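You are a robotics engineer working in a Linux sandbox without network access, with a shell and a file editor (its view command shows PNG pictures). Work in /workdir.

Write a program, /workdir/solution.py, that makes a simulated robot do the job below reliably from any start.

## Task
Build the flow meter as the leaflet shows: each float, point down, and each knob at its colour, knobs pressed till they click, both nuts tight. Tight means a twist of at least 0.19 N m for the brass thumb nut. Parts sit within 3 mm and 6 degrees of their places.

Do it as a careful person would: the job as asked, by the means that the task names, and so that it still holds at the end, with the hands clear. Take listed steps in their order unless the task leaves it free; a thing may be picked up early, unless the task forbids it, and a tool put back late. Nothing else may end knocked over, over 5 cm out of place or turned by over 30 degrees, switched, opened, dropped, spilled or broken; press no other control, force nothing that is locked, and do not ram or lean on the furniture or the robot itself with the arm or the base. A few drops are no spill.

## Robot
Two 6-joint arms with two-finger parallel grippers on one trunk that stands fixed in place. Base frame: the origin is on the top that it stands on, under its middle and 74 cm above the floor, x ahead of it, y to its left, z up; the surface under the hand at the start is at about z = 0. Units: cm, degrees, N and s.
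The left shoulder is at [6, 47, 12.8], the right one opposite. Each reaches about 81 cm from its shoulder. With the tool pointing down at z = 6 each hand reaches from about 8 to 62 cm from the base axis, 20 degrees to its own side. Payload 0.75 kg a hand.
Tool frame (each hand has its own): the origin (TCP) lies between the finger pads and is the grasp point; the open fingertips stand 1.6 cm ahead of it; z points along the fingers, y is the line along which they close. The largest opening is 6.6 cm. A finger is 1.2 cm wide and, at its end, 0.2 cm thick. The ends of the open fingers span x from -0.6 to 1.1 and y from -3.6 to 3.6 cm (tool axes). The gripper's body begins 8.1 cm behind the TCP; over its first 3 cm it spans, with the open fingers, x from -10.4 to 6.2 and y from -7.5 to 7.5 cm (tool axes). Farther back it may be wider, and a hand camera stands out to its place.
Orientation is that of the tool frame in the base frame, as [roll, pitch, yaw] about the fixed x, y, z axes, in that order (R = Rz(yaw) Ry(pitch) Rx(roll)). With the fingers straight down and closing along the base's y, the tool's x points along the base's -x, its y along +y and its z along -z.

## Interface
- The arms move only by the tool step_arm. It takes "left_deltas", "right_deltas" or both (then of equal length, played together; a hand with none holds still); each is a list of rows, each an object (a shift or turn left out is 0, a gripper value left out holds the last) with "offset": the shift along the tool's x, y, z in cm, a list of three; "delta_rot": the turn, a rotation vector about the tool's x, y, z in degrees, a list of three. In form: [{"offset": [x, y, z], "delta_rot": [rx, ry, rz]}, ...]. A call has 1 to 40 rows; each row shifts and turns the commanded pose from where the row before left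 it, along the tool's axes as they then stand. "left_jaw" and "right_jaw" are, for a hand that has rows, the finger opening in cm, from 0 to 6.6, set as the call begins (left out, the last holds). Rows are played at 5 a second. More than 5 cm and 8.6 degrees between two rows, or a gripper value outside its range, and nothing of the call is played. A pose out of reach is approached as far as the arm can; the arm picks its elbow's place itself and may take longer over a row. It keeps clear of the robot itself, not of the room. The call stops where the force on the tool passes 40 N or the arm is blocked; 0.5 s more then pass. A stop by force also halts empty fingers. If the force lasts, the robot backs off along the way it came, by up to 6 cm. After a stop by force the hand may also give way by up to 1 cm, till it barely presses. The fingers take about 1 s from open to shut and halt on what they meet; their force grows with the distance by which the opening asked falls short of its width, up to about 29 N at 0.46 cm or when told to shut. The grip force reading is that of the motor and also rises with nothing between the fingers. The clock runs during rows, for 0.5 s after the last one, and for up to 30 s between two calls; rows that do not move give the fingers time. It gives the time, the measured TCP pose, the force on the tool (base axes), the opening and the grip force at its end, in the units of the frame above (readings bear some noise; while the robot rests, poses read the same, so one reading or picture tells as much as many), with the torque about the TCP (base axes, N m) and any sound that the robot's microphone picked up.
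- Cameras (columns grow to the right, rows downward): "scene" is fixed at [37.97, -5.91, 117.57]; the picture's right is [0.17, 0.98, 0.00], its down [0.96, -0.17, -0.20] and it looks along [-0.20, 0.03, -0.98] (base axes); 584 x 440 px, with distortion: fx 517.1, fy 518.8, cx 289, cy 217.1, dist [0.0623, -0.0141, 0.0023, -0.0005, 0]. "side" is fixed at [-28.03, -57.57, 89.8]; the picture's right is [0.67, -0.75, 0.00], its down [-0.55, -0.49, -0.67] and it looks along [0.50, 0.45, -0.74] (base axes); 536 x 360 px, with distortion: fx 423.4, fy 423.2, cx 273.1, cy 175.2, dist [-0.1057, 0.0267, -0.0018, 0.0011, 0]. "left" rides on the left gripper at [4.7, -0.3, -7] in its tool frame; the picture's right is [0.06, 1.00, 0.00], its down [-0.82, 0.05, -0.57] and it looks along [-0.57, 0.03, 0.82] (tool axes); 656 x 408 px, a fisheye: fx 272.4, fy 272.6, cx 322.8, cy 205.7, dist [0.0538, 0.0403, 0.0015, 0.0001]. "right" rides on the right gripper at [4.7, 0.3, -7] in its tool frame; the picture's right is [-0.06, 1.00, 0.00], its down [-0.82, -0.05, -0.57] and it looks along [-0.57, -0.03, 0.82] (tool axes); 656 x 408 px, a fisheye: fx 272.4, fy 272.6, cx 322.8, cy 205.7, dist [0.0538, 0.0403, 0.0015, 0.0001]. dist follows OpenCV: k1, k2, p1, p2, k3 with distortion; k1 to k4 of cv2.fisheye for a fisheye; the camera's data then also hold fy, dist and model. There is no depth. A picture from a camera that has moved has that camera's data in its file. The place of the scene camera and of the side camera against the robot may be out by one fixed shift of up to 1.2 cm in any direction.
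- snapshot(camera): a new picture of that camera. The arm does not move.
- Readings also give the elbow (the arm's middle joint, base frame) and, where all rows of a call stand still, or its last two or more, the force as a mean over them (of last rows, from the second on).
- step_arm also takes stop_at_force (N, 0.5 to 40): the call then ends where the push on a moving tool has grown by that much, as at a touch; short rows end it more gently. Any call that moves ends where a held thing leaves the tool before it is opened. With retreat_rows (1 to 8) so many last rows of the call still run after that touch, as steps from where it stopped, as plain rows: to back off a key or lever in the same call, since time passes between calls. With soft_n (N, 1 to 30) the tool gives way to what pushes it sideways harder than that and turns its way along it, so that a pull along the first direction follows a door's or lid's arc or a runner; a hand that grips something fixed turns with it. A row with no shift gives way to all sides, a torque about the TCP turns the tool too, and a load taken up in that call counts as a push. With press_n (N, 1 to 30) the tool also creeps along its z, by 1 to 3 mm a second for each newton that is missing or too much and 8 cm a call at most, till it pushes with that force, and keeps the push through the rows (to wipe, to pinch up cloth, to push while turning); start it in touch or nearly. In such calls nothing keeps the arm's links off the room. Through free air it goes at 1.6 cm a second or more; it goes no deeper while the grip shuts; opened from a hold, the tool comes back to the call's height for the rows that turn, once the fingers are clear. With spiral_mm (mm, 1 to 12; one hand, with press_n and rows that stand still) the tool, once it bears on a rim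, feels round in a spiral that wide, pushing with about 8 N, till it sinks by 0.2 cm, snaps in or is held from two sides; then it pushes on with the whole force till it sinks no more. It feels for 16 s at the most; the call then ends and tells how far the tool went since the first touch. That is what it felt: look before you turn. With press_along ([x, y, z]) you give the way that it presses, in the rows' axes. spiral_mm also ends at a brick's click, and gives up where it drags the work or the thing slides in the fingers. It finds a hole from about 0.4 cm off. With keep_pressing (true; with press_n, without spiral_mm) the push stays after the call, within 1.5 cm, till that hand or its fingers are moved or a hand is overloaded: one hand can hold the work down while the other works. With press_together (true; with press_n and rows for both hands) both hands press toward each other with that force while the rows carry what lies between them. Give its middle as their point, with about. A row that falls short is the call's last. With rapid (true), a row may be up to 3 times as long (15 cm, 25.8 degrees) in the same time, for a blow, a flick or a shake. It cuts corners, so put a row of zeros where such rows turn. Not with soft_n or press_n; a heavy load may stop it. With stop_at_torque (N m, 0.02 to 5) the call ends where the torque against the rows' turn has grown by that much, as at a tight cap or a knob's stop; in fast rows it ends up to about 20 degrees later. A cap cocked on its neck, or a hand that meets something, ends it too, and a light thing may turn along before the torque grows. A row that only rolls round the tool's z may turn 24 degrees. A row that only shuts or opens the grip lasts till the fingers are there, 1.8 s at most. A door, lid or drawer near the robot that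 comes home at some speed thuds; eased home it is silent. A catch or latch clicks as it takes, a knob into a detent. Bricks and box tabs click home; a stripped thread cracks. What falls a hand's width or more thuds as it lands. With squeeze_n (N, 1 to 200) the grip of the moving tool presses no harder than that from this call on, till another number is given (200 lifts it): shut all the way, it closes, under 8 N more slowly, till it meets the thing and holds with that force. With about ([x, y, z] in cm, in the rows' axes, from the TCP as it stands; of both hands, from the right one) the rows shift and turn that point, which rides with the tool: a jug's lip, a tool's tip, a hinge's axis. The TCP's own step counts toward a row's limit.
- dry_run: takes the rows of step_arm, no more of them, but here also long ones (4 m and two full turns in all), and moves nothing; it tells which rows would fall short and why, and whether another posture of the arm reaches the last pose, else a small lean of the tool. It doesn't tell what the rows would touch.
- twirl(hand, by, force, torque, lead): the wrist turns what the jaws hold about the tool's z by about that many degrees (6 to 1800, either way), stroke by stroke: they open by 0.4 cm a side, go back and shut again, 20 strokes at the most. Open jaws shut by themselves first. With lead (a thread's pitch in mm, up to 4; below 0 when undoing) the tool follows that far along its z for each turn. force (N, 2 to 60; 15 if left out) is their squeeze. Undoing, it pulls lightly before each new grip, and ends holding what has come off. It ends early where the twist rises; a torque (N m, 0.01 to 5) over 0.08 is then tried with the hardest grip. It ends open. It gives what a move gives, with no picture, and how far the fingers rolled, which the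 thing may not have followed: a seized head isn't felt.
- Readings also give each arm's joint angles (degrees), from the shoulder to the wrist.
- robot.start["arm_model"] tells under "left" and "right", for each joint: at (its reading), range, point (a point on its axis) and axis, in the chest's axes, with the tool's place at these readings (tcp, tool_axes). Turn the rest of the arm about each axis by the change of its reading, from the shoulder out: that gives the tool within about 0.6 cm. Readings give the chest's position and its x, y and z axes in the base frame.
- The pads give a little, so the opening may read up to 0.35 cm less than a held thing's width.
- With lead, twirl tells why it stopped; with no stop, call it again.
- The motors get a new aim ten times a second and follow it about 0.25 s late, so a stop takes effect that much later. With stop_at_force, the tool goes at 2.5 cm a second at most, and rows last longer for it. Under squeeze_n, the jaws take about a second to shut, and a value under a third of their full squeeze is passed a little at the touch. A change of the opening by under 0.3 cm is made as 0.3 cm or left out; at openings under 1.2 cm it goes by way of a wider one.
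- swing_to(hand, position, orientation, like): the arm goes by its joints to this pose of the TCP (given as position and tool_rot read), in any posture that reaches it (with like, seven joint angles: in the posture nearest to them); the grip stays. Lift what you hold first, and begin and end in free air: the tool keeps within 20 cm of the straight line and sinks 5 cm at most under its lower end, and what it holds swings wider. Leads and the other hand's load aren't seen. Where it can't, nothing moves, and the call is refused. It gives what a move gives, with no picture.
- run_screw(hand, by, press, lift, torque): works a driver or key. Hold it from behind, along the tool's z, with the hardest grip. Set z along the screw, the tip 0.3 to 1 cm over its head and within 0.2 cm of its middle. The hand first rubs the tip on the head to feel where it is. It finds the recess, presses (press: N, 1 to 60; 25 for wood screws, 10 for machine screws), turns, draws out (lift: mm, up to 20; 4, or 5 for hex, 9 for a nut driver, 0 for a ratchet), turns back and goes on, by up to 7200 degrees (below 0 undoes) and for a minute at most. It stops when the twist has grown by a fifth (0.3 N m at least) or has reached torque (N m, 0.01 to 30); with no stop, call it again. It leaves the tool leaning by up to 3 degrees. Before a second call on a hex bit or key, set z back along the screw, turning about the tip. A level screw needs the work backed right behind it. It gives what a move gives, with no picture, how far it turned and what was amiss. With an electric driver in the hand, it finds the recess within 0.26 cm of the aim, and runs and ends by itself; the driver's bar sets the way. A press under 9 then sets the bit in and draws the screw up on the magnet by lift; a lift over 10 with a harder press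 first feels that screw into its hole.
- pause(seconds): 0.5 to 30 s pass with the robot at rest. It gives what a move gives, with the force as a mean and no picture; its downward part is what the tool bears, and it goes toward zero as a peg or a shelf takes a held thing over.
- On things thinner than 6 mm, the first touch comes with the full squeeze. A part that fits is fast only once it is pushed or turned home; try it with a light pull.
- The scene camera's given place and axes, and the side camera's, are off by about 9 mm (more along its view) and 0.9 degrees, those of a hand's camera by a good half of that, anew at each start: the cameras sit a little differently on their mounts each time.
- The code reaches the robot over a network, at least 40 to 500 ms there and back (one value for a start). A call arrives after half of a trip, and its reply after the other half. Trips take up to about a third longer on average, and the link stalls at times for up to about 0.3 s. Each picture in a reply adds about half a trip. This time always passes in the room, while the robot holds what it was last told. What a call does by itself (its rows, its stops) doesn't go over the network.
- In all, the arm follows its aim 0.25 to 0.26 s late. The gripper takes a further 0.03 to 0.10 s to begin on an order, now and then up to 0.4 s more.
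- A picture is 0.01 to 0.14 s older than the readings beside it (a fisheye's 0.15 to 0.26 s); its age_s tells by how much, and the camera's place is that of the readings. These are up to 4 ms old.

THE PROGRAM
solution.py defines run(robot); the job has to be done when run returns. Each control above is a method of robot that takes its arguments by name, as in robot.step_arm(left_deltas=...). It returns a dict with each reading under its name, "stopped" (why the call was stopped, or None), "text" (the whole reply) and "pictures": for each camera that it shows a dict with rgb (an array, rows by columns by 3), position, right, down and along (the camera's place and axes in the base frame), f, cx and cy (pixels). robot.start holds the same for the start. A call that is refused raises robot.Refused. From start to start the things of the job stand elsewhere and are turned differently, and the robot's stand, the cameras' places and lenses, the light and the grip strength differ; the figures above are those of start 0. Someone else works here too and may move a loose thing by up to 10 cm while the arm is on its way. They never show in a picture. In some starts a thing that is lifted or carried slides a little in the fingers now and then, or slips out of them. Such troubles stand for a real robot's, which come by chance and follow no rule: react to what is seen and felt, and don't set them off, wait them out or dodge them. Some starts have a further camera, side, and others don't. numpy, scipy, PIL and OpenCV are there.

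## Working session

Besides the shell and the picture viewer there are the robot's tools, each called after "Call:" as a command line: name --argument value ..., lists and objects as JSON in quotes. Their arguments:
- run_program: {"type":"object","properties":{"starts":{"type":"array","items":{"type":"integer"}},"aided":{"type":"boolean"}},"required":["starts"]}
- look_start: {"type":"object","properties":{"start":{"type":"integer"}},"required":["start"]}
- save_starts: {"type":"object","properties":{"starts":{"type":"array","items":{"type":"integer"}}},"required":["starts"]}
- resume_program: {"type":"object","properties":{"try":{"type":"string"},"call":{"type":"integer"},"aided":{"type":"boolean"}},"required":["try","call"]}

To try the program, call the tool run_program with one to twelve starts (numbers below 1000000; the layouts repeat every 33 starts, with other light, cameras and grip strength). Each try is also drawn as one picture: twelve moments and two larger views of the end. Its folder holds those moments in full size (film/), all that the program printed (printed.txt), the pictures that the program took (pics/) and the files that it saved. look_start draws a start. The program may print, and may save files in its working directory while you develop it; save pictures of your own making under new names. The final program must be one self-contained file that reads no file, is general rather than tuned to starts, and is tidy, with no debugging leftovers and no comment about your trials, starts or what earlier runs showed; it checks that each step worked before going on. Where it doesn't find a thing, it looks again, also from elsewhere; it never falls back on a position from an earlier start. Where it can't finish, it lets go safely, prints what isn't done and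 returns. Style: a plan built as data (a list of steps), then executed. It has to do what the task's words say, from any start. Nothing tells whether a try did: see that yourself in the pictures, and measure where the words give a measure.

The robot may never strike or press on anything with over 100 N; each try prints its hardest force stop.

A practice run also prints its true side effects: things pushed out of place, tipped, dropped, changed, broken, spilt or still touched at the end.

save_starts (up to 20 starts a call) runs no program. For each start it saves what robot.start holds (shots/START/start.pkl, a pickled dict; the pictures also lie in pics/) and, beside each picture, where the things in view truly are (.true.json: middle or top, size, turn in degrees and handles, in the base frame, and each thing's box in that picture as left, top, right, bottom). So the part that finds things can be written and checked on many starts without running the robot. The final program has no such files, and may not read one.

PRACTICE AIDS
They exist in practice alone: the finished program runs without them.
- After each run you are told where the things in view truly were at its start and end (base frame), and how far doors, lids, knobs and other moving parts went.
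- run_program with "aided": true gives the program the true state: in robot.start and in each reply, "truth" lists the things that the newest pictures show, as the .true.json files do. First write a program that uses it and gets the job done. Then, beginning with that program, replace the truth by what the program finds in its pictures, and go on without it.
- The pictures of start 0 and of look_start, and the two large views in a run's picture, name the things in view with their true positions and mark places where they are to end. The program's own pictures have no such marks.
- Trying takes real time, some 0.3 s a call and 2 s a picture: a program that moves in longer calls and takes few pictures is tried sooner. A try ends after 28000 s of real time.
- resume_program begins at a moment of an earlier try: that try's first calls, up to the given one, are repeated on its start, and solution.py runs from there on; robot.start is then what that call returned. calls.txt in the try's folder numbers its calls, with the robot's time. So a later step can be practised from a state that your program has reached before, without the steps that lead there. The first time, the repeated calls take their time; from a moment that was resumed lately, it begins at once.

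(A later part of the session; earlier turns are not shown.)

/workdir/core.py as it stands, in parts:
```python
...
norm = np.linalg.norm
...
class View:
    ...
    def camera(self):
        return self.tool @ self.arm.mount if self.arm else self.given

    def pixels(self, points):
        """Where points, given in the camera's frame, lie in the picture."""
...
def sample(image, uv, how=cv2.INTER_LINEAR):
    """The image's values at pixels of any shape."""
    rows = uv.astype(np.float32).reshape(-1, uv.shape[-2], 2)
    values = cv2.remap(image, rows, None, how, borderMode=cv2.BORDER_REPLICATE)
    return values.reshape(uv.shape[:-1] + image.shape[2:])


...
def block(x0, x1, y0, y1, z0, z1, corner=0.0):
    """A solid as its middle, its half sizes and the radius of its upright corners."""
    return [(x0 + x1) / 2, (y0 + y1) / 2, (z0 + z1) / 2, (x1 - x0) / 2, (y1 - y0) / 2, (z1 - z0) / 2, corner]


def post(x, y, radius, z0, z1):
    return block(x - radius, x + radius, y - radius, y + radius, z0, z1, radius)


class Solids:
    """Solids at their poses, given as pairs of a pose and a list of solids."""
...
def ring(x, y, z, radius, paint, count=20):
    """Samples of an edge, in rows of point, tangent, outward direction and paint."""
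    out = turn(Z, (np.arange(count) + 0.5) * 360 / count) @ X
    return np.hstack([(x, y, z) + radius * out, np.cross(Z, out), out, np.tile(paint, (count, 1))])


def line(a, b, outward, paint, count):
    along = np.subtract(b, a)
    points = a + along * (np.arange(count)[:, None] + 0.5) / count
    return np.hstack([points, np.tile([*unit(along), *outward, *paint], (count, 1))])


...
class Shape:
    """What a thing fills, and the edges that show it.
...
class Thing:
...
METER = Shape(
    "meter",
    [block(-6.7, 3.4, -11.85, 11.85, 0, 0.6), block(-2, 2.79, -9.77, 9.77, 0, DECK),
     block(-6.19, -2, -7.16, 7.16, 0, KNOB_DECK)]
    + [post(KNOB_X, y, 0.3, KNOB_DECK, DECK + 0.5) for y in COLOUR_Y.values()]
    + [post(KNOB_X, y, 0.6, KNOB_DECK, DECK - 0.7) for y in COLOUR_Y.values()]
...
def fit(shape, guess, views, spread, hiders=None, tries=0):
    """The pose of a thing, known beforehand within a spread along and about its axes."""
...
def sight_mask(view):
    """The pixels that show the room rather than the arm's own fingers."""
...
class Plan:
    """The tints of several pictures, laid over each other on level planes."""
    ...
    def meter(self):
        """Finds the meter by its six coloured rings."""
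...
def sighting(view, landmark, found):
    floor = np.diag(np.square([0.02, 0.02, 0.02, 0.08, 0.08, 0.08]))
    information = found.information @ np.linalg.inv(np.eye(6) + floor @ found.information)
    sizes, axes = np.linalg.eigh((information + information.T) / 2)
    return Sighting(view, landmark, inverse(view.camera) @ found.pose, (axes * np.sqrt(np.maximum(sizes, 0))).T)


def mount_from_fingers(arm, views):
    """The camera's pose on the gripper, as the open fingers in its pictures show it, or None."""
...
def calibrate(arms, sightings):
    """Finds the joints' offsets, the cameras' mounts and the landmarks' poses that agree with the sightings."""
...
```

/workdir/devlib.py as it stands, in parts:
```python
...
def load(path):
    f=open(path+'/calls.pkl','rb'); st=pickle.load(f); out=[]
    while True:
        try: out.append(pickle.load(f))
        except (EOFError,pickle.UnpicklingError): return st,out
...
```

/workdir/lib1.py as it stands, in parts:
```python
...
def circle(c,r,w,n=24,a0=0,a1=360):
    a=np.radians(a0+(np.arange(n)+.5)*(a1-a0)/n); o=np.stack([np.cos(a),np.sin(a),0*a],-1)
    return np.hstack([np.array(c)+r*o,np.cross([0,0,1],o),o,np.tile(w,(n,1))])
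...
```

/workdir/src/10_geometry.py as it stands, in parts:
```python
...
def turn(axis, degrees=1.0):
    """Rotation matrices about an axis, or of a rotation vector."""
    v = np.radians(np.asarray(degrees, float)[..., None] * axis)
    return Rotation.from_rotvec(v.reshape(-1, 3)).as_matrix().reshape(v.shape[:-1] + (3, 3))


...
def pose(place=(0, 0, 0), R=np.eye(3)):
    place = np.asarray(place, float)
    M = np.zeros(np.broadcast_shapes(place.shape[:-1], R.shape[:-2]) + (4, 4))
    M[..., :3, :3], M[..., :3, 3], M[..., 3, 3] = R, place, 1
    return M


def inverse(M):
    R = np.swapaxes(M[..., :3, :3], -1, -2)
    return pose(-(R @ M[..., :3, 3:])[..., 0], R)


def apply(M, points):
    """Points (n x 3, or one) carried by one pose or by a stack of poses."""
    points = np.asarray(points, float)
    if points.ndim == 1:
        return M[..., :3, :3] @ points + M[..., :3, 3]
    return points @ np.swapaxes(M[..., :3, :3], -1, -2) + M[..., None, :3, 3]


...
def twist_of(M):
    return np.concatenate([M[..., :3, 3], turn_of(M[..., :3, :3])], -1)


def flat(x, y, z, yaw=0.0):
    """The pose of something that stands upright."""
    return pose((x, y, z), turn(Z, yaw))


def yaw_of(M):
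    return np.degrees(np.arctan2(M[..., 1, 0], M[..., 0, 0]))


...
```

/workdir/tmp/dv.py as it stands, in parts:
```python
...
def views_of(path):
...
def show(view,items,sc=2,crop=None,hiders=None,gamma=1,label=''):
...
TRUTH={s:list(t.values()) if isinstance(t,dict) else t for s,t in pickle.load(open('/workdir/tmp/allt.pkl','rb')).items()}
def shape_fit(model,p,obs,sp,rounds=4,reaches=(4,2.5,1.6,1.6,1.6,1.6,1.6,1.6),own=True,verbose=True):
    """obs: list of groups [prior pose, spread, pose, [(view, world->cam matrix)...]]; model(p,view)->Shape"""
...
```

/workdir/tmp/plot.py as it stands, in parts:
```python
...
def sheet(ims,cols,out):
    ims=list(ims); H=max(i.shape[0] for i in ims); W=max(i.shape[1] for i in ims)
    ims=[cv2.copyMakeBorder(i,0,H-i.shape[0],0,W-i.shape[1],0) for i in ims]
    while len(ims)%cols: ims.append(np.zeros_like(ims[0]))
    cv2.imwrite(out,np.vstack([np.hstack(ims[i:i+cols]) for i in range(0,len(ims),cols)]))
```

Call:
run_program --starts '[0,3,4,8,13,19,28,29]'

```text
start 0: the program ran to its end; ended at 178 s after 98 calls; force stops 0; side effects: none; picture: runs/012_start0/film.png
truly, at the start (base frame, cm): flow tube middle [42.6, 31.1, 5.1], turned -87.0 degrees; red float middle [37.0, 25.4, 2.6], turned -87.0 degrees; outlet stopper middle [44.4, -9.7, 2.3], turned -124.0 degrees; flow tube middle [42.8, 25.6, 5.1], turned -87.0 degrees; yellow float middle [29.6, 16.3, 1.1], turned 28.0 degrees; outlet stopper middle [38.6, 0.1, 2.3], turned 101.0 degrees; flow tube middle [43.1, 20.1, 5.1], turned -87.0 degrees; blue float middle [28.8, 37.0, 1.1], turned -122.0 degrees; outlet stopper middle [23.2, -2.4, 2.3], turned 104.0 degrees; spacer sleeve middle [41.0, -19.9, 4.9], turned -109.0 degrees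; spacer sleeve middle [35.4, -36.6, 4.9], turned -109.0 degrees; backing plate middle [41.8, -29.5, 5.3], turned -109.0 degrees; head bar middle [9.6, -15.2, 0.8], turned 134.0 degrees; red valve knob middle [10.0, 13.8, 0.9], turned 45.0 degrees; yellow valve knob middle [37.6, 42.5, 0.9], turned -62.0 degrees; blue valve knob middle [20.6, 31.7, 0.9], turned 165.0 degrees
truly, at the end (base frame, cm): flow tube middle [42.6, 31.1, 5.1], turned -87.0 degrees; red float middle [37.0, 25.4, 2.6], turned -87.0 degrees; outlet stopper middle [44.4, -9.7, 2.3], turned -124.0 degrees; flow tube middle [42.8, 25.6, 5.1], turned -87.0 degrees; yellow float middle [29.6, 16.3, 1.1], turned 28.0 degrees; outlet stopper middle [38.6, 0.1, 2.3], turned 101.0 degrees; flow tube middle [43.1, 20.1, 5.1], turned -87.0 degrees; blue float middle [28.8, 37.0, 1.1], turned -122.0 degrees; outlet stopper middle [23.2, -2.4, 2.3], turned 104.0 degrees; spacer sleeve middle [41.0, -19.9, 4.9], turned -109.0 degrees; spacer sleeve middle [35.4, -36.6, 4.9], turned -109.0 degrees; backing plate middle [41.8, -29.5, 5.3], turned -109.0 degrees; head bar middle [9.6, -15.2, 0.8], turned 134.0 degrees; red valve knob middle [10.0, 13.8, 0.9], turned 45.0 degrees; yellow valve knob middle [37.6, 42.5, 0.9], turned -62.0 degrees; blue valve knob middle [20.6, 31.7, 0.9], turned 165.0 degrees
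0.83 [33.4  1.1]

start 3: the program ran to its end; ended at 167 s after 98 calls; force stops 0; side effects: none; picture: runs/012_start3/film.png
truly, at the start (base frame, cm): flow tube middle [40.8, 34.9, 5.1], turned -76.0 degrees; red float middle [26.4, 25.4, 1.1], turned -14.0 degrees; outlet stopper middle [18.6, -40.6, 1.1], turned 156.0 degrees; flow tube middle [42.2, 29.6, 5.1], turned -76.0 degrees; yellow float middle [30.6, 16.2, 1.1], turned -141.0 degrees; outlet stopper middle [32.0, -51.0, 2.3], turned -32.0 degrees; flow tube middle [43.6, 24.3, 5.1], turned -76.0 degrees; blue float middle [26.3, 33.8, 1.1], turned -157.0 degrees; outlet stopper middle [19.7, -11.1, 2.3], turned 77.0 degrees; spacer sleeve middle [36.9, -18.8, 4.9], turned -101.0 degrees; spacer sleeve middle [33.4, -36.0, 4.9], turned -101.0 degrees; backing plate middle [38.9, -28.2, 5.3], turned -101.0 degrees; head bar middle [7.6, -22.6, 0.8], turned -58.0 degrees; red valve knob middle [15.3, 4.9, 0.9], turned 4.0 degrees; yellow valve knob middle [1.7, 20.6, 0.9], turned -93.0 degrees; blue valve knob middle [24.2, 14.4, 0.9], turned 134.0 degrees
truly, at the end (base frame, cm): flow tube middle [40.8, 34.9, 5.1], turned -76.0 degrees; red float middle [26.4, 25.4, 1.1], turned -14.0 degrees; outlet stopper middle [18.6, -40.6, 1.1], turned 156.0 degrees; flow tube middle [42.2, 29.6, 5.1], turned -76.0 degrees; yellow float middle [30.6, 16.2, 1.1], turned -141.0 degrees; outlet stopper middle [32.0, -51.0, 2.3], turned -32.0 degrees; flow tube middle [43.6, 24.3, 5.1], turned -76.0 degrees; blue float middle [26.3, 33.8, 1.1], turned -157.0 degrees; outlet stopper middle [19.7, -11.1, 2.3], turned 77.0 degrees; spacer sleeve middle [36.9, -18.8, 4.9], turned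 -101.0 degrees; spacer sleeve middle [33.4, -36.0, 4.9], turned -101.0 degrees; backing plate middle [38.9, -28.2, 5.3], turned -101.0 degrees; head bar middle [7.6, -22.6, 0.8], turned -58.0 degrees; red valve knob middle [15.3, 4.9, 0.9], turned 4.0 degrees; yellow valve knob middle [1.7, 20.6, 0.9], turned -93.0 degrees; blue valve knob middle [24.2, 14.4, 0.9], turned 134.0 degrees
0.89 [31.9 -1.6]

start 4: the program ran to its end; ended at 166 s after 98 calls; force stops 0; side effects: none; picture: runs/012_start4/film.png
truly, at the start (base frame, cm): flow tube middle [41.0, 31.5, 5.1], turned -86.0 degrees; red float middle [35.6, 25.6, 2.6], turned -86.0 degrees; outlet stopper middle [29.4, 11.0, 2.9], turned 115.0 degrees; flow tube middle [41.4, 26.0, 5.1], turned -86.0 degrees; yellow float middle [24.6, 24.3, 1.1], turned -89.0 degrees; outlet stopper middle [28.1, -10.3, 2.9], turned 77.0 degrees; flow tube middle [41.7, 20.5, 5.1], turned -86.0 degrees; blue float middle [24.9, 33.8, 1.1], turned 63.0 degrees; outlet stopper middle [40.8, -44.8, 2.3], turned 40.0 degrees; spacer sleeve middle [36.4, -18.1, 4.9], turned -91.0 degrees; spacer sleeve middle [36.3, -35.7, 4.9], turned -91.0 degrees; backing plate middle [40.1, -26.9, 5.3], turned -91.0 degrees; head bar middle [11.8, -25.1, 0.8], turned 122.0 degrees; red valve knob middle [28.4, 17.6, 0.9], turned -27.0 degrees; yellow valve knob middle [34.1, 41.8, 0.9], turned 109.0 degrees; blue valve knob middle [8.5, 12.9, 0.9], turned -78.0 degrees
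truly, at the end (base frame, cm): flow tube middle [41.0, 31.5, 5.1], turned -86.0 degrees; red float middle [35.6, 25.6, 2.6], turned -86.0 degrees; outlet stopper middle [29.4, 11.0, 2.9], turned 115.0 degrees; flow tube middle [41.4, 26.0, 5.1], turned -86.0 degrees; yellow float middle [24.6, 24.3, 1.1], turned -89.0 degrees; outlet stopper middle [28.1, -10.3, 2.9], turned 77.0 degrees; flow tube middle [41.7, 20.5, 5.1], turned -86.0 degrees; blue float middle [24.9, 33.8, 1.1], turned 63.0 degrees; outlet stopper middle [40.8, -44.8, 2.3], turned 40.0 degrees; spacer sleeve middle [36.4, -18.1, 4.9], turned -91.0 degrees; spacer sleeve middle [36.3, -35.7, 4.9], turned -91.0 degrees; backing plate middle [40.1, -26.9, 5.3], turned -91.0 degrees; head bar middle [11.8, -25.1, 0.8], turned 122.0 degrees; red valve knob middle [28.4, 17.6, 0.9], turned -27.0 degrees; yellow valve knob middle [34.1, 41.8, 0.9], turned 109.0 degrees; blue valve knob middle [8.5, 12.9, 0.9], turned -78.0 degrees
0.76 [32.8 -2.5]

start 8: the program ran to its end; ended at 198 s after 98 calls; force stops 0; side effects: none; picture: runs/012_start8/film.png
truly, at the start (base frame, cm): flow tube middle [24.9, 30.5, 5.1], turned -86.0 degrees; red float middle [19.5, 24.6, 2.6], turned -86.0 degrees; outlet stopper middle [7.2, -12.9, 2.3], turned 20.0 degrees; flow tube middle [25.3, 25.1, 5.1], turned -86.0 degrees; yellow float middle [15.9, 11.6, 1.7], turned -171.0 degrees; outlet stopper middle [30.7, -9.9, 2.3], turned 56.0 degrees; flow tube middle [25.7, 19.6, 5.1], turned -86.0 degrees; blue float middle [16.3, 32.2, 1.1], turned 43.0 degrees; outlet stopper middle [22.3, -42.8, 2.3], turned -174.0 degrees; spacer sleeve middle [25.2, -17.4, 4.9], turned -82.0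 degrees; spacer sleeve middle [27.6, -34.8, 4.9], turned -82.0 degrees; backing plate middle [30.1, -25.6, 5.3], turned -82.0 degrees; head bar middle [6.6, -28.5, 0.8], turned 103.0 degrees; red valve knob middle [4.8, 15.3, 0.9], turned -156.0 degrees; yellow valve knob middle [0.1, 25.7, 0.9], turned -151.0 degrees; blue valve knob middle [10.0, 28.1, 0.9], turned -164.0 degrees
truly, at the end (base frame, cm): flow tube middle [24.9, 30.5, 5.1], turned -86.0 degrees; red float middle [19.5, 24.6, 2.6], turned -86.0 degrees; outlet stopper middle [7.2, -12.9, 2.3], turned 20.0 degrees; flow tube middle [25.3, 25.1, 5.1], turned -86.0 degrees; yellow float middle [15.9, 11.6, 1.7], turned -171.0 degrees; outlet stopper middle [30.7, -9.9, 2.3], turned 56.0 degrees; flow tube middle [25.7, 19.6, 5.1], turned -86.0 degrees; blue float middle [16.3, 32.2, 1.1], turned 43.0 degrees; outlet stopper middle [22.3, -42.8, 2.3], turned -174.0 degrees; spacer sleeve middle [25.2, -17.4, 4.9], turned -82.0 degrees; spacer sleeve middle [27.6, -34.8, 4.9], turned -82.0 degrees; backing plate middle [30.1, -25.6, 5.3], turned -82.0 degrees; head bar middle [6.6, -28.5, 0.8], turned 103.0 degrees; red valve knob middle [4.8, 15.3, 0.9], turned -156.0 degrees; yellow valve knob middle [0.1, 25.7, 0.9], turned -151.0 degrees; blue valve knob middle [10.0, 28.1, 0.9], turned -164.0 degrees
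0.74 [23.2  0.5]

start 13: the program ran to its end; ended at 195 s after 98 calls; force stops 0; side effects: none; picture: runs/012_start13/film.png
truly, at the start (base frame, cm): flow tube middle [32.0, 38.5, 5.1], turned -86.0 degrees; red float middle [26.7, 32.6, 2.6], turned -86.0 degrees; outlet stopper middle [37.0, -2.4, 2.3], turned -35.0 degrees; flow tube middle [32.4, 33.0, 5.1], turned -86.0 degrees; yellow float middle [27.1, 27.1, 2.6], turned -86.0 degrees; outlet stopper middle [15.5, -8.2, 2.3], turned -16.0 degrees; flow tube middle [32.8, 27.5, 5.1], turned -86.0 degrees; blue float middle [20.8, 46.3, 1.1], turned 131.0 degrees; outlet stopper middle [6.1, -22.1, 2.3], turned 13.0 degrees; spacer sleeve middle [28.5, -10.4, 4.9], turned -77.0 degrees; spacer sleeve middle [32.4, -27.5, 4.9], turned -77.0 degrees; backing plate middle [34.2, -18.1, 5.3], turned -77.0 degrees; head bar middle [1.8, -16.9, 0.8], turned 34.0 degrees; red valve knob middle [3.5, 25.6, 0.9], turned 34.0 degrees; yellow valve knob middle [16.9, 27.9, 0.9], turned -6.0 degrees; blue valve knob middle [10.3, 36.5, 0.9], turned -30.0 degrees
truly, at the end (base frame, cm): flow tube middle [32.0, 38.5, 5.1], turned -86.0 degrees; red float middle [26.7, 32.6, 2.6], turned -86.0 degrees; outlet stopper middle [37.0, -2.4, 2.3], turned -35.0 degrees; flow tube middle [32.4, 33.0, 5.1], turned -86.0 degrees; yellow float middle [27.1, 27.1, 2.6], turned -86.0 degrees; outlet stopper middle [15.5, -8.2, 2.3], turned -16.0 degrees; flow tube middle [32.8, 27.5, 5.1], turned -86.0 degrees; blue float middle [20.8, 46.3, 1.1], turned 131.0 degrees; outlet stopper middle [6.1, -22.1, 2.3], turned 13.0 degrees; spacer sleeve middle [28.5, -10.4, 4.9], turned -77.0 degrees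; spacer sleeve middle [32.4, -27.5, 4.9], turned -77.0 degrees; backing plate middle [34.2, -18.1, 5.3], turned -77.0 degrees; head bar middle [1.8, -16.9, 0.8], turned 34.0 degrees; red valve knob middle [3.5, 25.6, 0.9], turned 34.0 degrees; yellow valve knob middle [16.9, 27.9, 0.9], turned -6.0 degrees; blue valve knob middle [10.3, 36.5, 0.9], turned -30.0 degrees
0.81 [27.4  5. ]

start 19: the program ran to its end; ended at 170 s after 98 calls; force stops 0; side effects: none; picture: runs/012_start19/film.png
truly, at the start (base frame, cm): flow tube middle [37.9, 44.0, 5.1], turned -95.0 degrees; red float middle [40.2, 34.7, 1.1], turned -133.0 degrees; outlet stopper middle [2.5, -17.0, 2.3], turned 106.0 degrees; flow tube middle [37.4, 38.5, 5.1], turned -95.0 degrees; yellow float middle [39.2, 22.9, 1.1], turned -73.0 degrees; outlet stopper middle [15.6, -8.1, 2.3], turned -88.0 degrees; flow tube middle [36.9, 33.1, 5.1], turned -95.0 degrees; blue float middle [32.1, 44.5, 2.6], turned -95.0 degrees; outlet stopper middle [41.7, -0.7, 1.1], turned 140.0 degrees; spacer sleeve middle [34.5, -7.1, 4.9], turned -76.0 degrees; spacer sleeve middle [38.7, -24.2, 4.9], turned -76.0 degrees; backing plate middle [40.3, -14.7, 5.3], turned -76.0 degrees; head bar middle [3.1, -21.8, 0.8], turned 46.0 degrees; red valve knob middle [32.4, 26.8, 0.9], turned 175.0 degrees; yellow valve knob middle [18.5, 42.8, 0.9], turned -118.0 degrees; blue valve knob middle [18.5, 18.4, 0.9], turned 52.0 degrees
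truly, at the end (base frame, cm): flow tube middle [37.9, 44.0, 5.1], turned -95.0 degrees; red float middle [40.2, 34.7, 1.1], turned -133.0 degrees; outlet stopper middle [2.5, -17.0, 2.3], turned 106.0 degrees; flow tube middle [37.4, 38.5, 5.1], turned -95.0 degrees; yellow float middle [39.2, 22.9, 1.1], turned -73.0 degrees; outlet stopper middle [15.6, -8.1, 2.3], turned -88.0 degrees; flow tube middle [36.9, 33.1, 5.1], turned -95.0 degrees; blue float middle [32.1, 44.5, 2.6], turned -95.0 degrees; outlet stopper middle [41.7, -0.7, 1.1], turned 140.0 degrees; spacer sleeve middle [34.5, -7.1, 4.9], turned -76.0 degrees; spacer sleeve middle [38.7, -24.2, 4.9], turned -76.0 degrees; backing plate middle [40.3, -14.7, 5.3], turned -76.0 degrees; head bar middle [3.1, -21.8, 0.8], turned 46.0 degrees; red valve knob middle [32.4, 26.8, 0.9], turned 175.0 degrees; yellow valve knob middle [18.5, 42.8, 0.9], turned -118.0 degrees; blue valve knob middle [18.5, 18.4, 0.9], turned 52.0 degrees
0.81 [30.7 10.7]

start 28: the program ran to its end; ended at 168 s after 98 calls; force stops 0; side effects: none; picture: runs/012_start28/film.png
truly, at the start (base frame, cm): flow tube middle [35.3, 29.3, 5.1], turned -89.0 degrees; red float middle [41.5, 27.0, 1.1], turned -165.0 degrees; outlet stopper middle [20.3, -39.5, 1.6], turned 151.0 degrees; flow tube middle [35.4, 23.8, 5.1], turned -89.0 degrees; yellow float middle [37.1, 11.1, 1.1], turned -72.0 degrees; outlet stopper middle [16.2, -3.9, 2.3], turned -40.0 degrees; flow tube middle [35.4, 18.3, 5.1], turned -89.0 degrees; blue float middle [24.7, 29.8, 1.1], turned -12.0 degrees; outlet stopper middle [31.1, -12.8, 2.3], turned 16.0 degrees; spacer sleeve middle [36.9, -23.2, 4.9], turned -100.0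 degrees; spacer sleeve middle [33.8, -40.5, 4.9], turned -100.0 degrees; backing plate middle [39.1, -32.5, 5.3], turned -100.0 degrees; head bar middle [23.5, -41.5, 0.8], turned -85.0 degrees; red valve knob middle [19.1, 10.1, 0.9], turned -94.0 degrees; yellow valve knob middle [17.2, 29.8, 0.9], turned -74.0 degrees; blue valve knob middle [23.0, 17.6, 0.9], turned -51.0 degrees
truly, at the end (base frame, cm): flow tube middle [35.3, 29.3, 5.1], turned -89.0 degrees; red float middle [41.5, 27.0, 1.1], turned -165.0 degrees; outlet stopper middle [20.3, -39.5, 1.6], turned 151.0 degrees; flow tube middle [35.4, 23.8, 5.1], turned -89.0 degrees; yellow float middle [37.1, 11.1, 1.1], turned -72.0 degrees; outlet stopper middle [16.2, -3.9, 2.3], turned -40.0 degrees; flow tube middle [35.4, 18.3, 5.1], turned -89.0 degrees; blue float middle [24.7, 29.8, 1.1], turned -12.0 degrees; outlet stopper middle [31.1, -12.8, 2.3], turned 16.0 degrees; spacer sleeve middle [36.9, -23.2, 4.9], turned -100.0 degrees; spacer sleeve middle [33.8, -40.5, 4.9], turned -100.0 degrees; backing plate middle [39.1, -32.5, 5.3], turned -100.0 degrees; head bar middle [23.5, -41.5, 0.8], turned -85.0 degrees; red valve knob middle [19.1, 10.1, 0.9], turned -94.0 degrees; yellow valve knob middle [17.2, 29.8, 0.9], turned -74.0 degrees; blue valve knob middle [23.0, 17.6, 0.9], turned -51.0 degrees
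0.78 [32.2  1.7]

start 29: the program ran to its end; ended at 144 s after 98 calls; force stops 0; side effects: none; picture: runs/012_start29/film.png
truly, at the start (base frame, cm): flow tube middle [41.0, 46.5, 5.1], turned -85.0 degrees; red float middle [26.6, 43.6, 1.1], turned -147.0 degrees; outlet stopper middle [21.7, 19.0, 2.3], turned 9.0 degrees; flow tube middle [41.5, 41.0, 5.1], turned -85.0 degrees; yellow float middle [24.4, 36.3, 1.1], turned 62.0 degrees; outlet stopper middle [14.0, -0.9, 1.1], turned 2.0 degrees; flow tube middle [42.0, 35.5, 5.1], turned -85.0 degrees; blue float middle [25.8, 54.1, 1.1], turned -162.0 degrees; outlet stopper middle [32.5, 1.2, 2.3], turned 40.0 degrees; spacer sleeve middle [38.3, -7.1, 4.9], turned -88.0 degrees; spacer sleeve middle [38.8, -24.7, 4.9], turned -88.0 degrees; backing plate middle [42.3, -15.8, 5.3], turned -88.0 degrees; head bar middle [13.9, -10.1, 0.8], turned 1.0 degrees; red valve knob middle [4.0, 31.3, 0.9], turned -99.0 degrees; yellow valve knob middle [29.4, 49.9, 0.9], turned 20.0 degrees; blue valve knob middle [20.9, 34.2, 0.9], turned -137.0 degrees
truly, at the end (base frame, cm): flow tube middle [41.0, 46.5, 5.1], turned -85.0 degrees; red float middle [26.6, 43.6, 1.1], turned -147.0 degrees; outlet stopper middle [21.7, 19.0, 2.3], turned 9.0 degrees; flow tube middle [41.5, 41.0, 5.1], turned -85.0 degrees; yellow float middle [24.4, 36.3, 1.1], turned 62.0 degrees; outlet stopper middle [14.0, -0.9, 1.1], turned 2.0 degrees; flow tube middle [42.0, 35.5, 5.1], turned -85.0 degrees; blue float middle [25.8, 54.1, 1.1], turned -162.0 degrees; outlet stopper middle [32.5, 1.2, 2.3], turned 40.0 degrees; spacer sleeve middle [38.3, -7.1, 4.9], turned -88.0 degrees; spacer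 sleeve middle [38.8, -24.7, 4.9], turned -88.0 degrees; backing plate middle [42.3, -15.8, 5.3], turned -88.0 degrees; head bar middle [13.9, -10.1, 0.8], turned 1.0 degrees; red valve knob middle [4.0, 31.3, 0.9], turned -99.0 degrees; yellow valve knob middle [29.4, 49.9, 0.9], turned 20.0 degrees; blue valve knob middle [20.9, 34.2, 0.9], turned -137.0 degrees
0.92 [31.  13.4]
```

```bash
cd /workdir && cat > tmp/k2.py <<'E'
from dv import *
SS=(0,3,4,8,13,19,28,29)
def calib(s,verbose=True):
    st,A,V=views_of(f'runs/012_start{s}'); arms=list(A.values()); t=time.time()
    F=[v for v in V if not v.arm]; H={a:[v for v in V if v.arm is a] for a in arms}
    M=max((Plan([v]).meter() for v in F),key=lambda x:x[0])[1]; meter=Thing(METER,M); S=[]; txt=''
    for a in arms:
        a.seen_mount=mount_from_fingers(a,H[a][:8:2])
        if a.seen_mount is not None: a.mount=a.seen_mount
        for v in H[a][8:]:
            f=fit(METER,Plan([v]).meter()[1],[v],(.4,.4,1.2,2.5,2.5,2),tries=1000); txt+=f'{f.support:.2f} '
            if f.support>.5: S.append(sighting(v,meter,f))
    t1=time.time(); c=calibrate(arms,S)
    if verbose:
        print(s,txt,'cost %.2f'%c,'meter',meter.pose[:3,3],yaw_of(meter.pose).round(2),'t %.1f %.1f'%(t1-t,time.time()-t1))
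        for a in arms: print('    ',a.offsets,a.mount[:3,3],None if a.seen_mount is None else twist_of(a.mount@inverse(a.seen_mount)))
    return st,arms,H,F,meter,S
if __name__=='__main__':
    for s in SS: pickle.dump(calib(s),open(f'tmp/cal{s}.pkl','wb'))
E
python3 tmp/k2.py
```

```text
0 0.92 0.92 0.94 0.95 0.91 0.81 0.93 0.91 0.91 0.83 0.92 0.93 0.89 0.89  cost 0.75 meter [32.29 -0.12 -0.06] -0.36 t 5.5 0.5
     [-0.88  0.13 -0.31  1.08 -2.17 -2.74] [ 4.63 -0.48 -6.63] [-0.04  0.    0.01  0.1  -0.06 -0.05]
     [ 0.69  0.1   0.03 -1.62 -1.6  -1.83] [ 4.69  0.16 -7.14] [-0.03  0.03  0.03 -0.11 -0.05 -0.14]
3 0.87 0.80 0.92 0.93 0.81 0.82 0.84 0.90 0.82 0.75 0.90 0.89 0.91 0.90  cost 1.88 meter [31.41 -0.14 -0.05] 0.35 t 5.5 0.6
     [-1.3  -0.39  0.02  1.6  -0.09 -1.52] [ 5.28  0.22 -7.73] [-0.03 -0.01  0.06  0.13 -0.07  0.05]
     [ 1.6   0.43 -0.4  -3.76  0.88  0.53] [ 4.01  0.61 -6.27] [-0.07  0.03  0.08 -0.11  0.06 -0.05]
4 0.93 0.93 0.95 0.96 0.87 0.93 0.94 0.94 0.95 0.81 0.89 0.94 0.92 0.93  cost 0.78 meter [31.73 -0.16 -0.03] 0.17 t 5.5 0.6
     [ 0.85 -0.09 -0.27 -2.77  1.06  1.59] [ 4.3  -0.65 -6.4 ] [-0.02  0.01  0.06  0.1  -0.06  0.17]
     [ 0.68  0.54 -0.57 -2.23  1.41 -1.47] [ 4.78  0.5  -7.19] [-0.07  0.01  0.08 -0.13  0.02  0.02]
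8 0.88 0.85 0.90 0.84 0.76 0.84 0.88 0.87 0.89 0.81 0.89 0.94 0.87 0.86  cost 1.43 meter [20.5   0.13  0.04] 0.64 t 5.3 0.7
     [-2.65 -0.29  0.1   4.28  1.12 -2.18] [ 4.62 -0.44 -7.28] [-0.01 -0.05  0.05  0.09 -0.07  0.04]
     [ 3.75  0.36 -0.22 -5.13 -0.54  6.39] [ 5.3  -0.54 -7.74] [-0.02  0.06  0.01 -0.08 -0.15 -0.13]
13 0.61 0.91 0.86 0.75 0.88 0.69 0.77 0.89 0.87 0.74 0.87 0.86 0.86 0.88  cost 1.22 meter [26.94  5.03 -0.02] 0.05 t 5.5 0.5
     [ 1.36 -0.42 -0.22 -3.01  1.53  1.52] [ 4.52 -0.65 -7.05] [-0.05 -0.01  0.1   0.08 -0.02  0.08]
     [-0.25 -0.4   0.48  1.29 -0.79 -4.05] [ 5.23  0.35 -7.42] [-0.06  0.02  0.03 -0.13 -0.1  -0.11]
19 0.91 0.94 0.94 0.94 0.84 0.91 0.96 0.96 0.95 0.87 0.90 0.93 0.91 0.93  cost 1.50 meter [30.93  9.87 -0.04] 0.26 t 5.3 0.6
     [-0.44 -0.38  0.12 -0.1   2.08 -0.63] [ 4.98 -0.07 -7.4 ] [-0.02 -0.04  0.03  0.12 -0.12  0.12]
     [ 1.62  0.49 -0.49 -4.09  2.1   0.79] [ 4.43 -0.01 -6.02] [-0.07  0.01  0.02 -0.19 -0.01 -0.14]
28 0.89 0.95 0.83 0.95 0.79 0.78 0.91 0.92 0.91 0.84 0.92 0.89 0.85 0.89  cost 1.02 meter [32.14 -0.07 -0.  ] -0.58 t 5.5 0.7
     [-0.82  0.09 -0.36  1.17 -0.81 -2.5 ] [ 4.56 -0.81 -7.1 ] [-0.04 -0.    0.01  0.1  -0.04  0.06]
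     [-1.3  -0.46 -0.01  2.47  0.93 -2.72] [ 4.88  0.95 -7.38] [-0.05  0.01  0.04 -0.18 -0.07 -0.12]
29 0.92 0.85 0.96 0.91 0.87 0.88 0.94 0.79 0.83 0.85 0.88 0.88 0.88 0.89  cost 0.99 meter [32.09 14.62 -0.05] -1.24 t 5.7 0.6
     [-2.01  0.07 -0.18  2.69 -1.92 -2.52] [ 4.82 -0.31 -6.6 ] [-0.02 -0.01  0.01  0.12 -0.11  0.06]
     [-1.28 -0.46  0.79  2.05  1.19 -1.82] [ 4.9   0.24 -7.18] [-0.03  0.01 -0.   -0.14 -0.22 -0.16]
```

```bash
cd /workdir && cat > tmp/k3.py <<'E'
from dv import *
def L(s): return pickle.load(open(f'/workdir/tmp/cal{s}.pkl','rb'))
def mosaic(V,z=0,cell=.16):
    P=np.stack(np.meshgrid(np.arange(-8,62,cell),np.arange(-64,64,cell),[z],indexing='ij'),-1)[:,:,0]; tot=0; W=1e-4
    for v in V:
        p=apply(inverse(v.camera),P); uv=v.pixels(p); w=sample(sight_mask(v),uv,cv2.INTER_NEAREST)*(v.camera[2,3]/norm(p,axis=-1))**8
        tot=tot+w[...,None]*sample(v.rgb,uv); W=W+w
    return np.uint8(tot/W[...,None])[:,:,::-1].copy()
if __name__=='__main__':
    ims=[]
    for s in (0,8,19,29):
        st,arms,H,F,meter,S=L(s); im=mosaic([v for a in arms for v in H[a]])
        for t in TRUTH[s]: cv2.circle(im,(int((t['centre'][1]+64)/.16),int((t['centre'][0]+8)/.16)),2,(255,0,255),-1)
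        ims.append(im)
    sheet(ims,2,'tmp/a.png')
E
python3 tmp/k3.py
```

```text
(no output)
```

View /workdir/tmp/a.png

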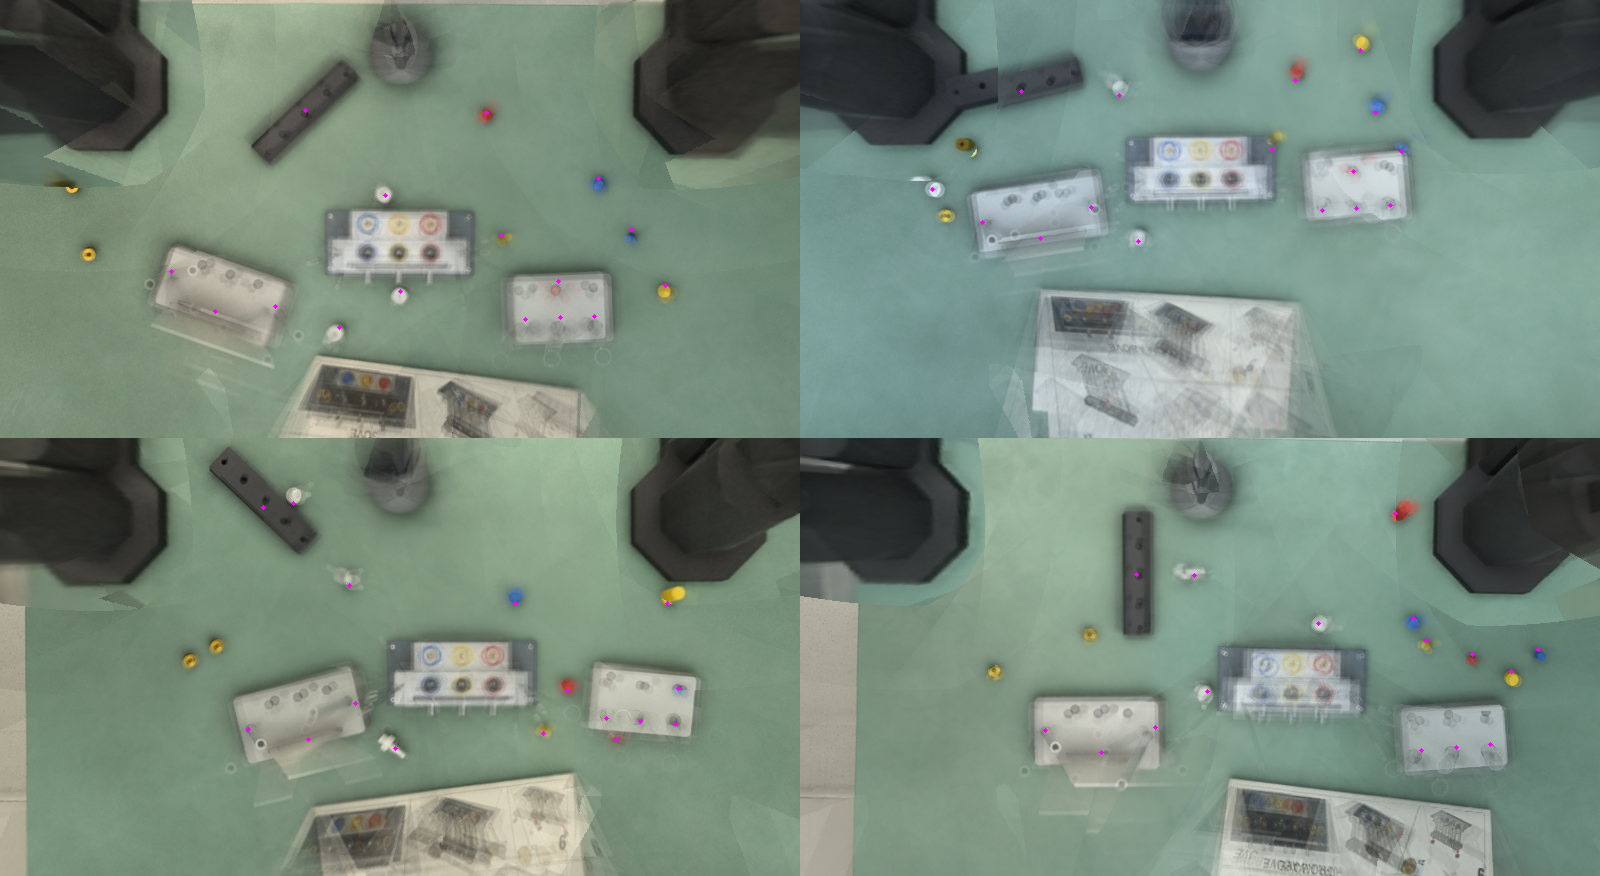

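```bash
cd /workdir && cat > tmp/s2.py <<'E'
from k3 import *
def leaf(p,v):
    w,lean,l,z0=p; u=turn(Y,lean)@Z; o=z0*Z
    return Shape('l',[],np.vstack([line(o-(w-1)*Y,o+(w-1)*Y,-u,GREY,40),line(o+l*u-(w-1)*Y,o+l*u+(w-1)*Y,u,ANY,20)]+[line(o+s*w*Y+.5*u,o+s*w*Y+(l-1)*u,s*Y,ANY,30) for s in(1,-1)]))
G={0:flat(51.7,7.7,0,-7.4),8:flat(39.3,-5,0,-2.7),19:flat(56,7,0,7.3)@flat(-4.6,0,0),29:flat(49,25.6,0,-6.6)}
ims=[]
for s in (0,8):
    st,arms,H,F,meter,S=L(s); p=[21,18,33,0]
    for v in (F[-1],H[arms[0]][5],H[arms[0]][11]): ims.append(show(v,[(leaf(p,v),G[s])],.8))
sheet(ims,3,'tmp/a.png')
E
python3 tmp/s2.py
```

```text
(no output)
```

View /workdir/tmp/a.png

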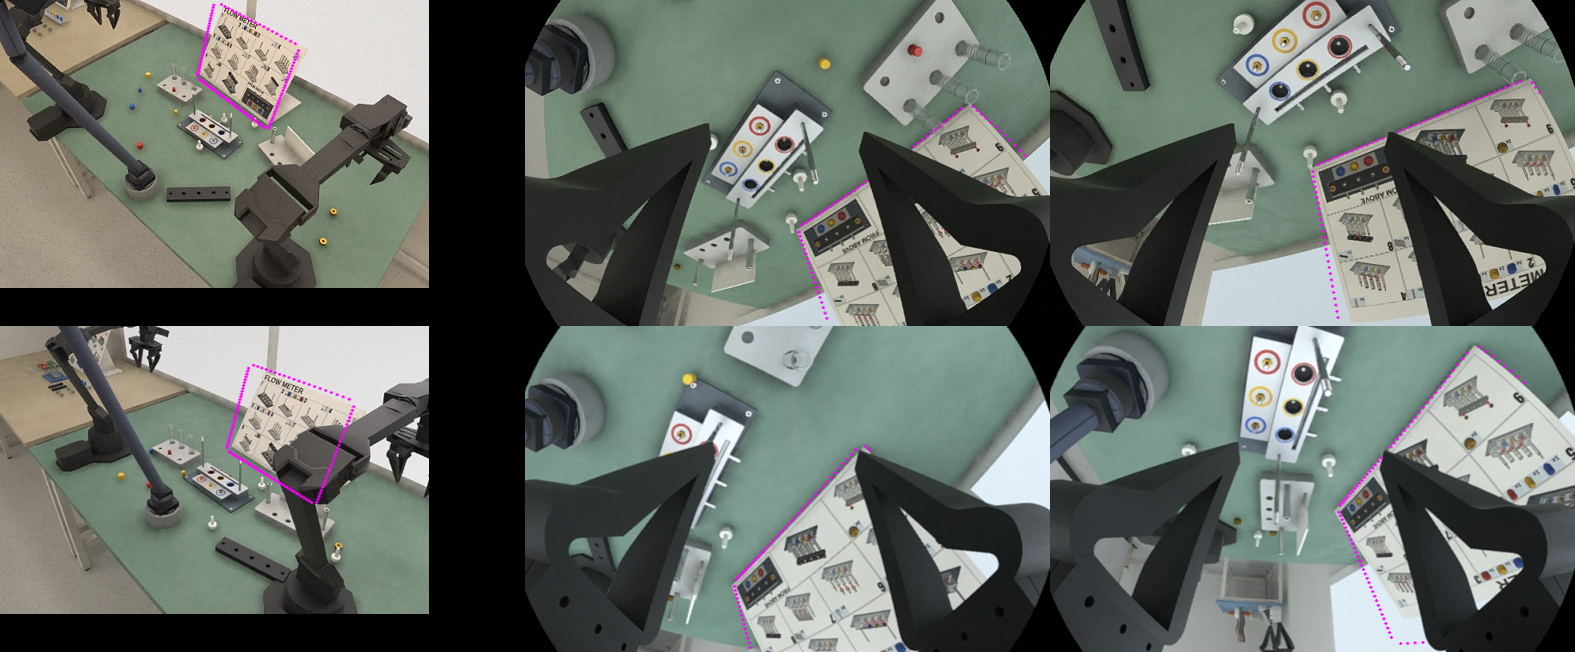

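```bash
cd /workdir && cat > tmp/s2.py <<'E'
from k3 import *
def leaf(p,v):
    w,lean,l=p; u=turn(Y,lean)@Z; o=0*Z
    return Shape('l',[],np.vstack([line(o-(w-1)*Y,o+(w-1)*Y,-u,GREY,40),line(o+l*u-(w-1)*Y,o+l*u+(w-1)*Y,u,PAINTS['yellow'],20)]+[line(o+s*w*Y+.5*u,o+s*w*Y+(l-1)*u,s*Y,PAINTS['yellow']+GREY,30) for s in(1,-1)]))
G={0:flat(51.7,7.7,0,-7.4),8:flat(39.3,-5,0,-2.7),29:flat(49,25.6,0,-6.6)}
for s in G:
    st,arms,H,F,meter,S=L(s); o=[[G[s],[1,1,.01,.01,.01,2],G[s],[(v,inverse(v.camera)) for a in arms for v in H[a]]]]
    p=shape_fit(leaf,[21,23,32],o,[1,5,3],8,(12,10,8,6,4,3,2,2)); print(o[0][2][:2,3],yaw_of(o[0][2]))
# racks and bar from truth
def T(s,n): return [t for t in TRUTH[s] if n in t['name']]
def slab(p,z,paint,ny=22,nx=12):
    x0,x1,y=p; return [line((x,-y+.8,z),(x,y-.8,z),s*X,paint,ny) for x,s in((x0,-1),(x1,1))]+[line((x0+.8,s*y,z),(x1-.8,s*y,z),s*Y,paint,nx) for s in(1,-1)]
def trk(p,v): return Shape('r',[block(p[0],p[1],-p[2],p[2],0,p[3])],np.vstack(slab(p[:3],p[3],GREY+BRIGHT)+[ring(p[4],k*p[5],p[3],p[6],-BRIGHT,12) for k in(-1,0,1)]+[ring(0,k*5.5,9.6,r,sg*BRIGHT,16) for k in(-1,0,1) for r,sg in((p[7],1),)]))
def srk(p,v): return Shape('r',[block(p[0],p[1],-p[2],p[2],0,p[3])],np.vstack(slab(p[:3],p[3],GREY+BRIGHT)+[ring(p[4],k*p[5],p[3],p[6],-BRIGHT,12) for k in(-1,0,1)]+[ring(0,k*p[7],p[8],r,sg*BRIGHT,12) for k in(-1,1) for r,sg in((.65,1),(p[9],-1))]))
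def bar(p,v): return Shape('r',[block(-p[0],p[0],-p[1],p[1],0,1.6)],np.vstack(slab((-p[0],p[0],p[1]),p[2],-BRIGHT,30,5)+[ring(p[7],k*p[3],1.6,p[4],-BRIGHT,12) for k in(-1,0,1)]+[ring(p[7],k*p[5],1.6,p[6],-BRIGHT,10) for k in(-1,1)]))
O={trk:[],srk:[],bar:[]}
for s in (0,3,4,8,13,19,28,29):
    st,arms,H,F,meter,S=L(s); 
    t=T(s,'tube'); A=flat(*t[1]['centre'][:2],0,t[0]['yaw']+90); t=T(s,'sleeve'); B=flat(*np.mean([x['centre'][:2] for x in t],0),0,t[0]['yaw']+90); t=T(s,'bar')[0]; C=flat(*t['centre'][:2],0,t['yaw']+90)
    hid=Solids([(meter.pose,METER.solids),(B,[block(3.6,4,-7,7,0,10)]+[post(0,y,.6,0,8.5) for y in(8.8,-8.8)]),(A,[post(0,y,.9,0,8) for y in TUBE_Y])])
    for m,P,a in((trk,A,arms[0]),(srk,B,arms[1]),(bar,C,arms[1])):
        vs=[v for v in H[a] if norm(v.camera[:2,3]-P[:2,3])<22]
        if vs: O[m].append([P,[.3,.3,.1,.1,.1,1],P,[(v,inverse(v.camera)) for v in vs],hid])
for m,p,sp in((trk,[-7.69,2.33,8.2,2.4,-5.7,5.5,.68,1],[.3]*8),(srk,[-5,5,10.3,2.4,-3.2,4.4,.74,8.8,9.1,.35],[.3]*10),(bar,[2.2,9.8,1.6,4.6,.6,8.6,.4,0],[.2]*8)):
    print(m.__name__); shape_fit(m,p,O[m],sp,7,(5,4,3,3,2,2,2)); print(np.array([twist_of(inverse(o[0])@o[2]) for o in O[m]])[:,[0,1,2,5]].T)
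E
python3 tmp/s2.py
```

```text
rms 0.559 support 0.38 
p  [21.225, 28.944, 30.49] 
sd [0.005, 0.029, 0.012]
[51.54  7.57] -7.360695322840641
rms 0.589 support 0.21 
p  [21.235, 28.827, 31.997] 
sd [0.005, 0.043, 0.9]
[38.97 -5.3 ] -3.2609541352231144
rms 0.486 support 0.43 
p  [21.098, 28.569, 30.223] 
sd [0.005, 0.033, 0.012]
[48.86 25.45] -7.092976551989475
trk
rms 0.493 support 0.37 
p  [-7.786, 2.226, 8.189, 2.252, -5.79, 5.489, 0.688, 0.958] 
sd [0.004, 0.004, 0.002, 0.005, 0.004, 0.003, 0.002, 0.001]
[[ 0.48 -0.14 -0.29 -0.21 -0.29 -0.09  0.26  0.4 ]
 [-0.19 -0.24 -0.2   0.01  0.02 -0.11 -0.08 -0.28]
 [ 0.06 -0.08  0.04  0.38  0.22  0.04  0.09  0.03]
 [ 0.59  0.46  0.04  0.58  0.24  1.07 -0.66  0.12]]
srk
rms 0.395 support 0.58 
p  [-5.03, 5.036, 10.412, 2.229, -3.228, 4.401, 0.701, 8.79, 9.166, 0.303] 
sd [0.003, 0.004, 0.002, 0.011, 0.003, 0.003, 0.001, 0.002, 0.012, 0.002]
[[ 0.46 -0.39 -0.26 -0.22  0.03  0.12 -0.13 -0.11]
 [-0.05 -0.19 -0.12  0.16  0.03  0.09 -0.05  0.05]
 [-0.06 -0.05 -0.06  0.07 -0.   -0.05  0.16 -0.01]
 [ 0.07 -0.13  0.47 -1.05 -0.1  -0.12 -0.68  0.95]]
bar
rms 0.487 support 0.45 
p  [2.325, 9.884, 1.423, 4.61, 0.541, 8.602, 0.369, 0.006] 
sd [0.002, 0.004, 0.008, 0.003, 0.002, 0.004, 0.003, 0.003]
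[[-0.16 -0.15  0.37  0.47 -0.06  0.38 -0.27 -0.18]
 [ 0.55  0.03 -0.03  0.06 -0.09  0.1   0.14  0.17]
 [ 0.05  0.05 -0.03  0.07  0.02  0.15 -0.01 -0.08]
 [-0.71 -0.13  0.6  -1.77  0.13  0.21 -0.31 -0.91]]
```

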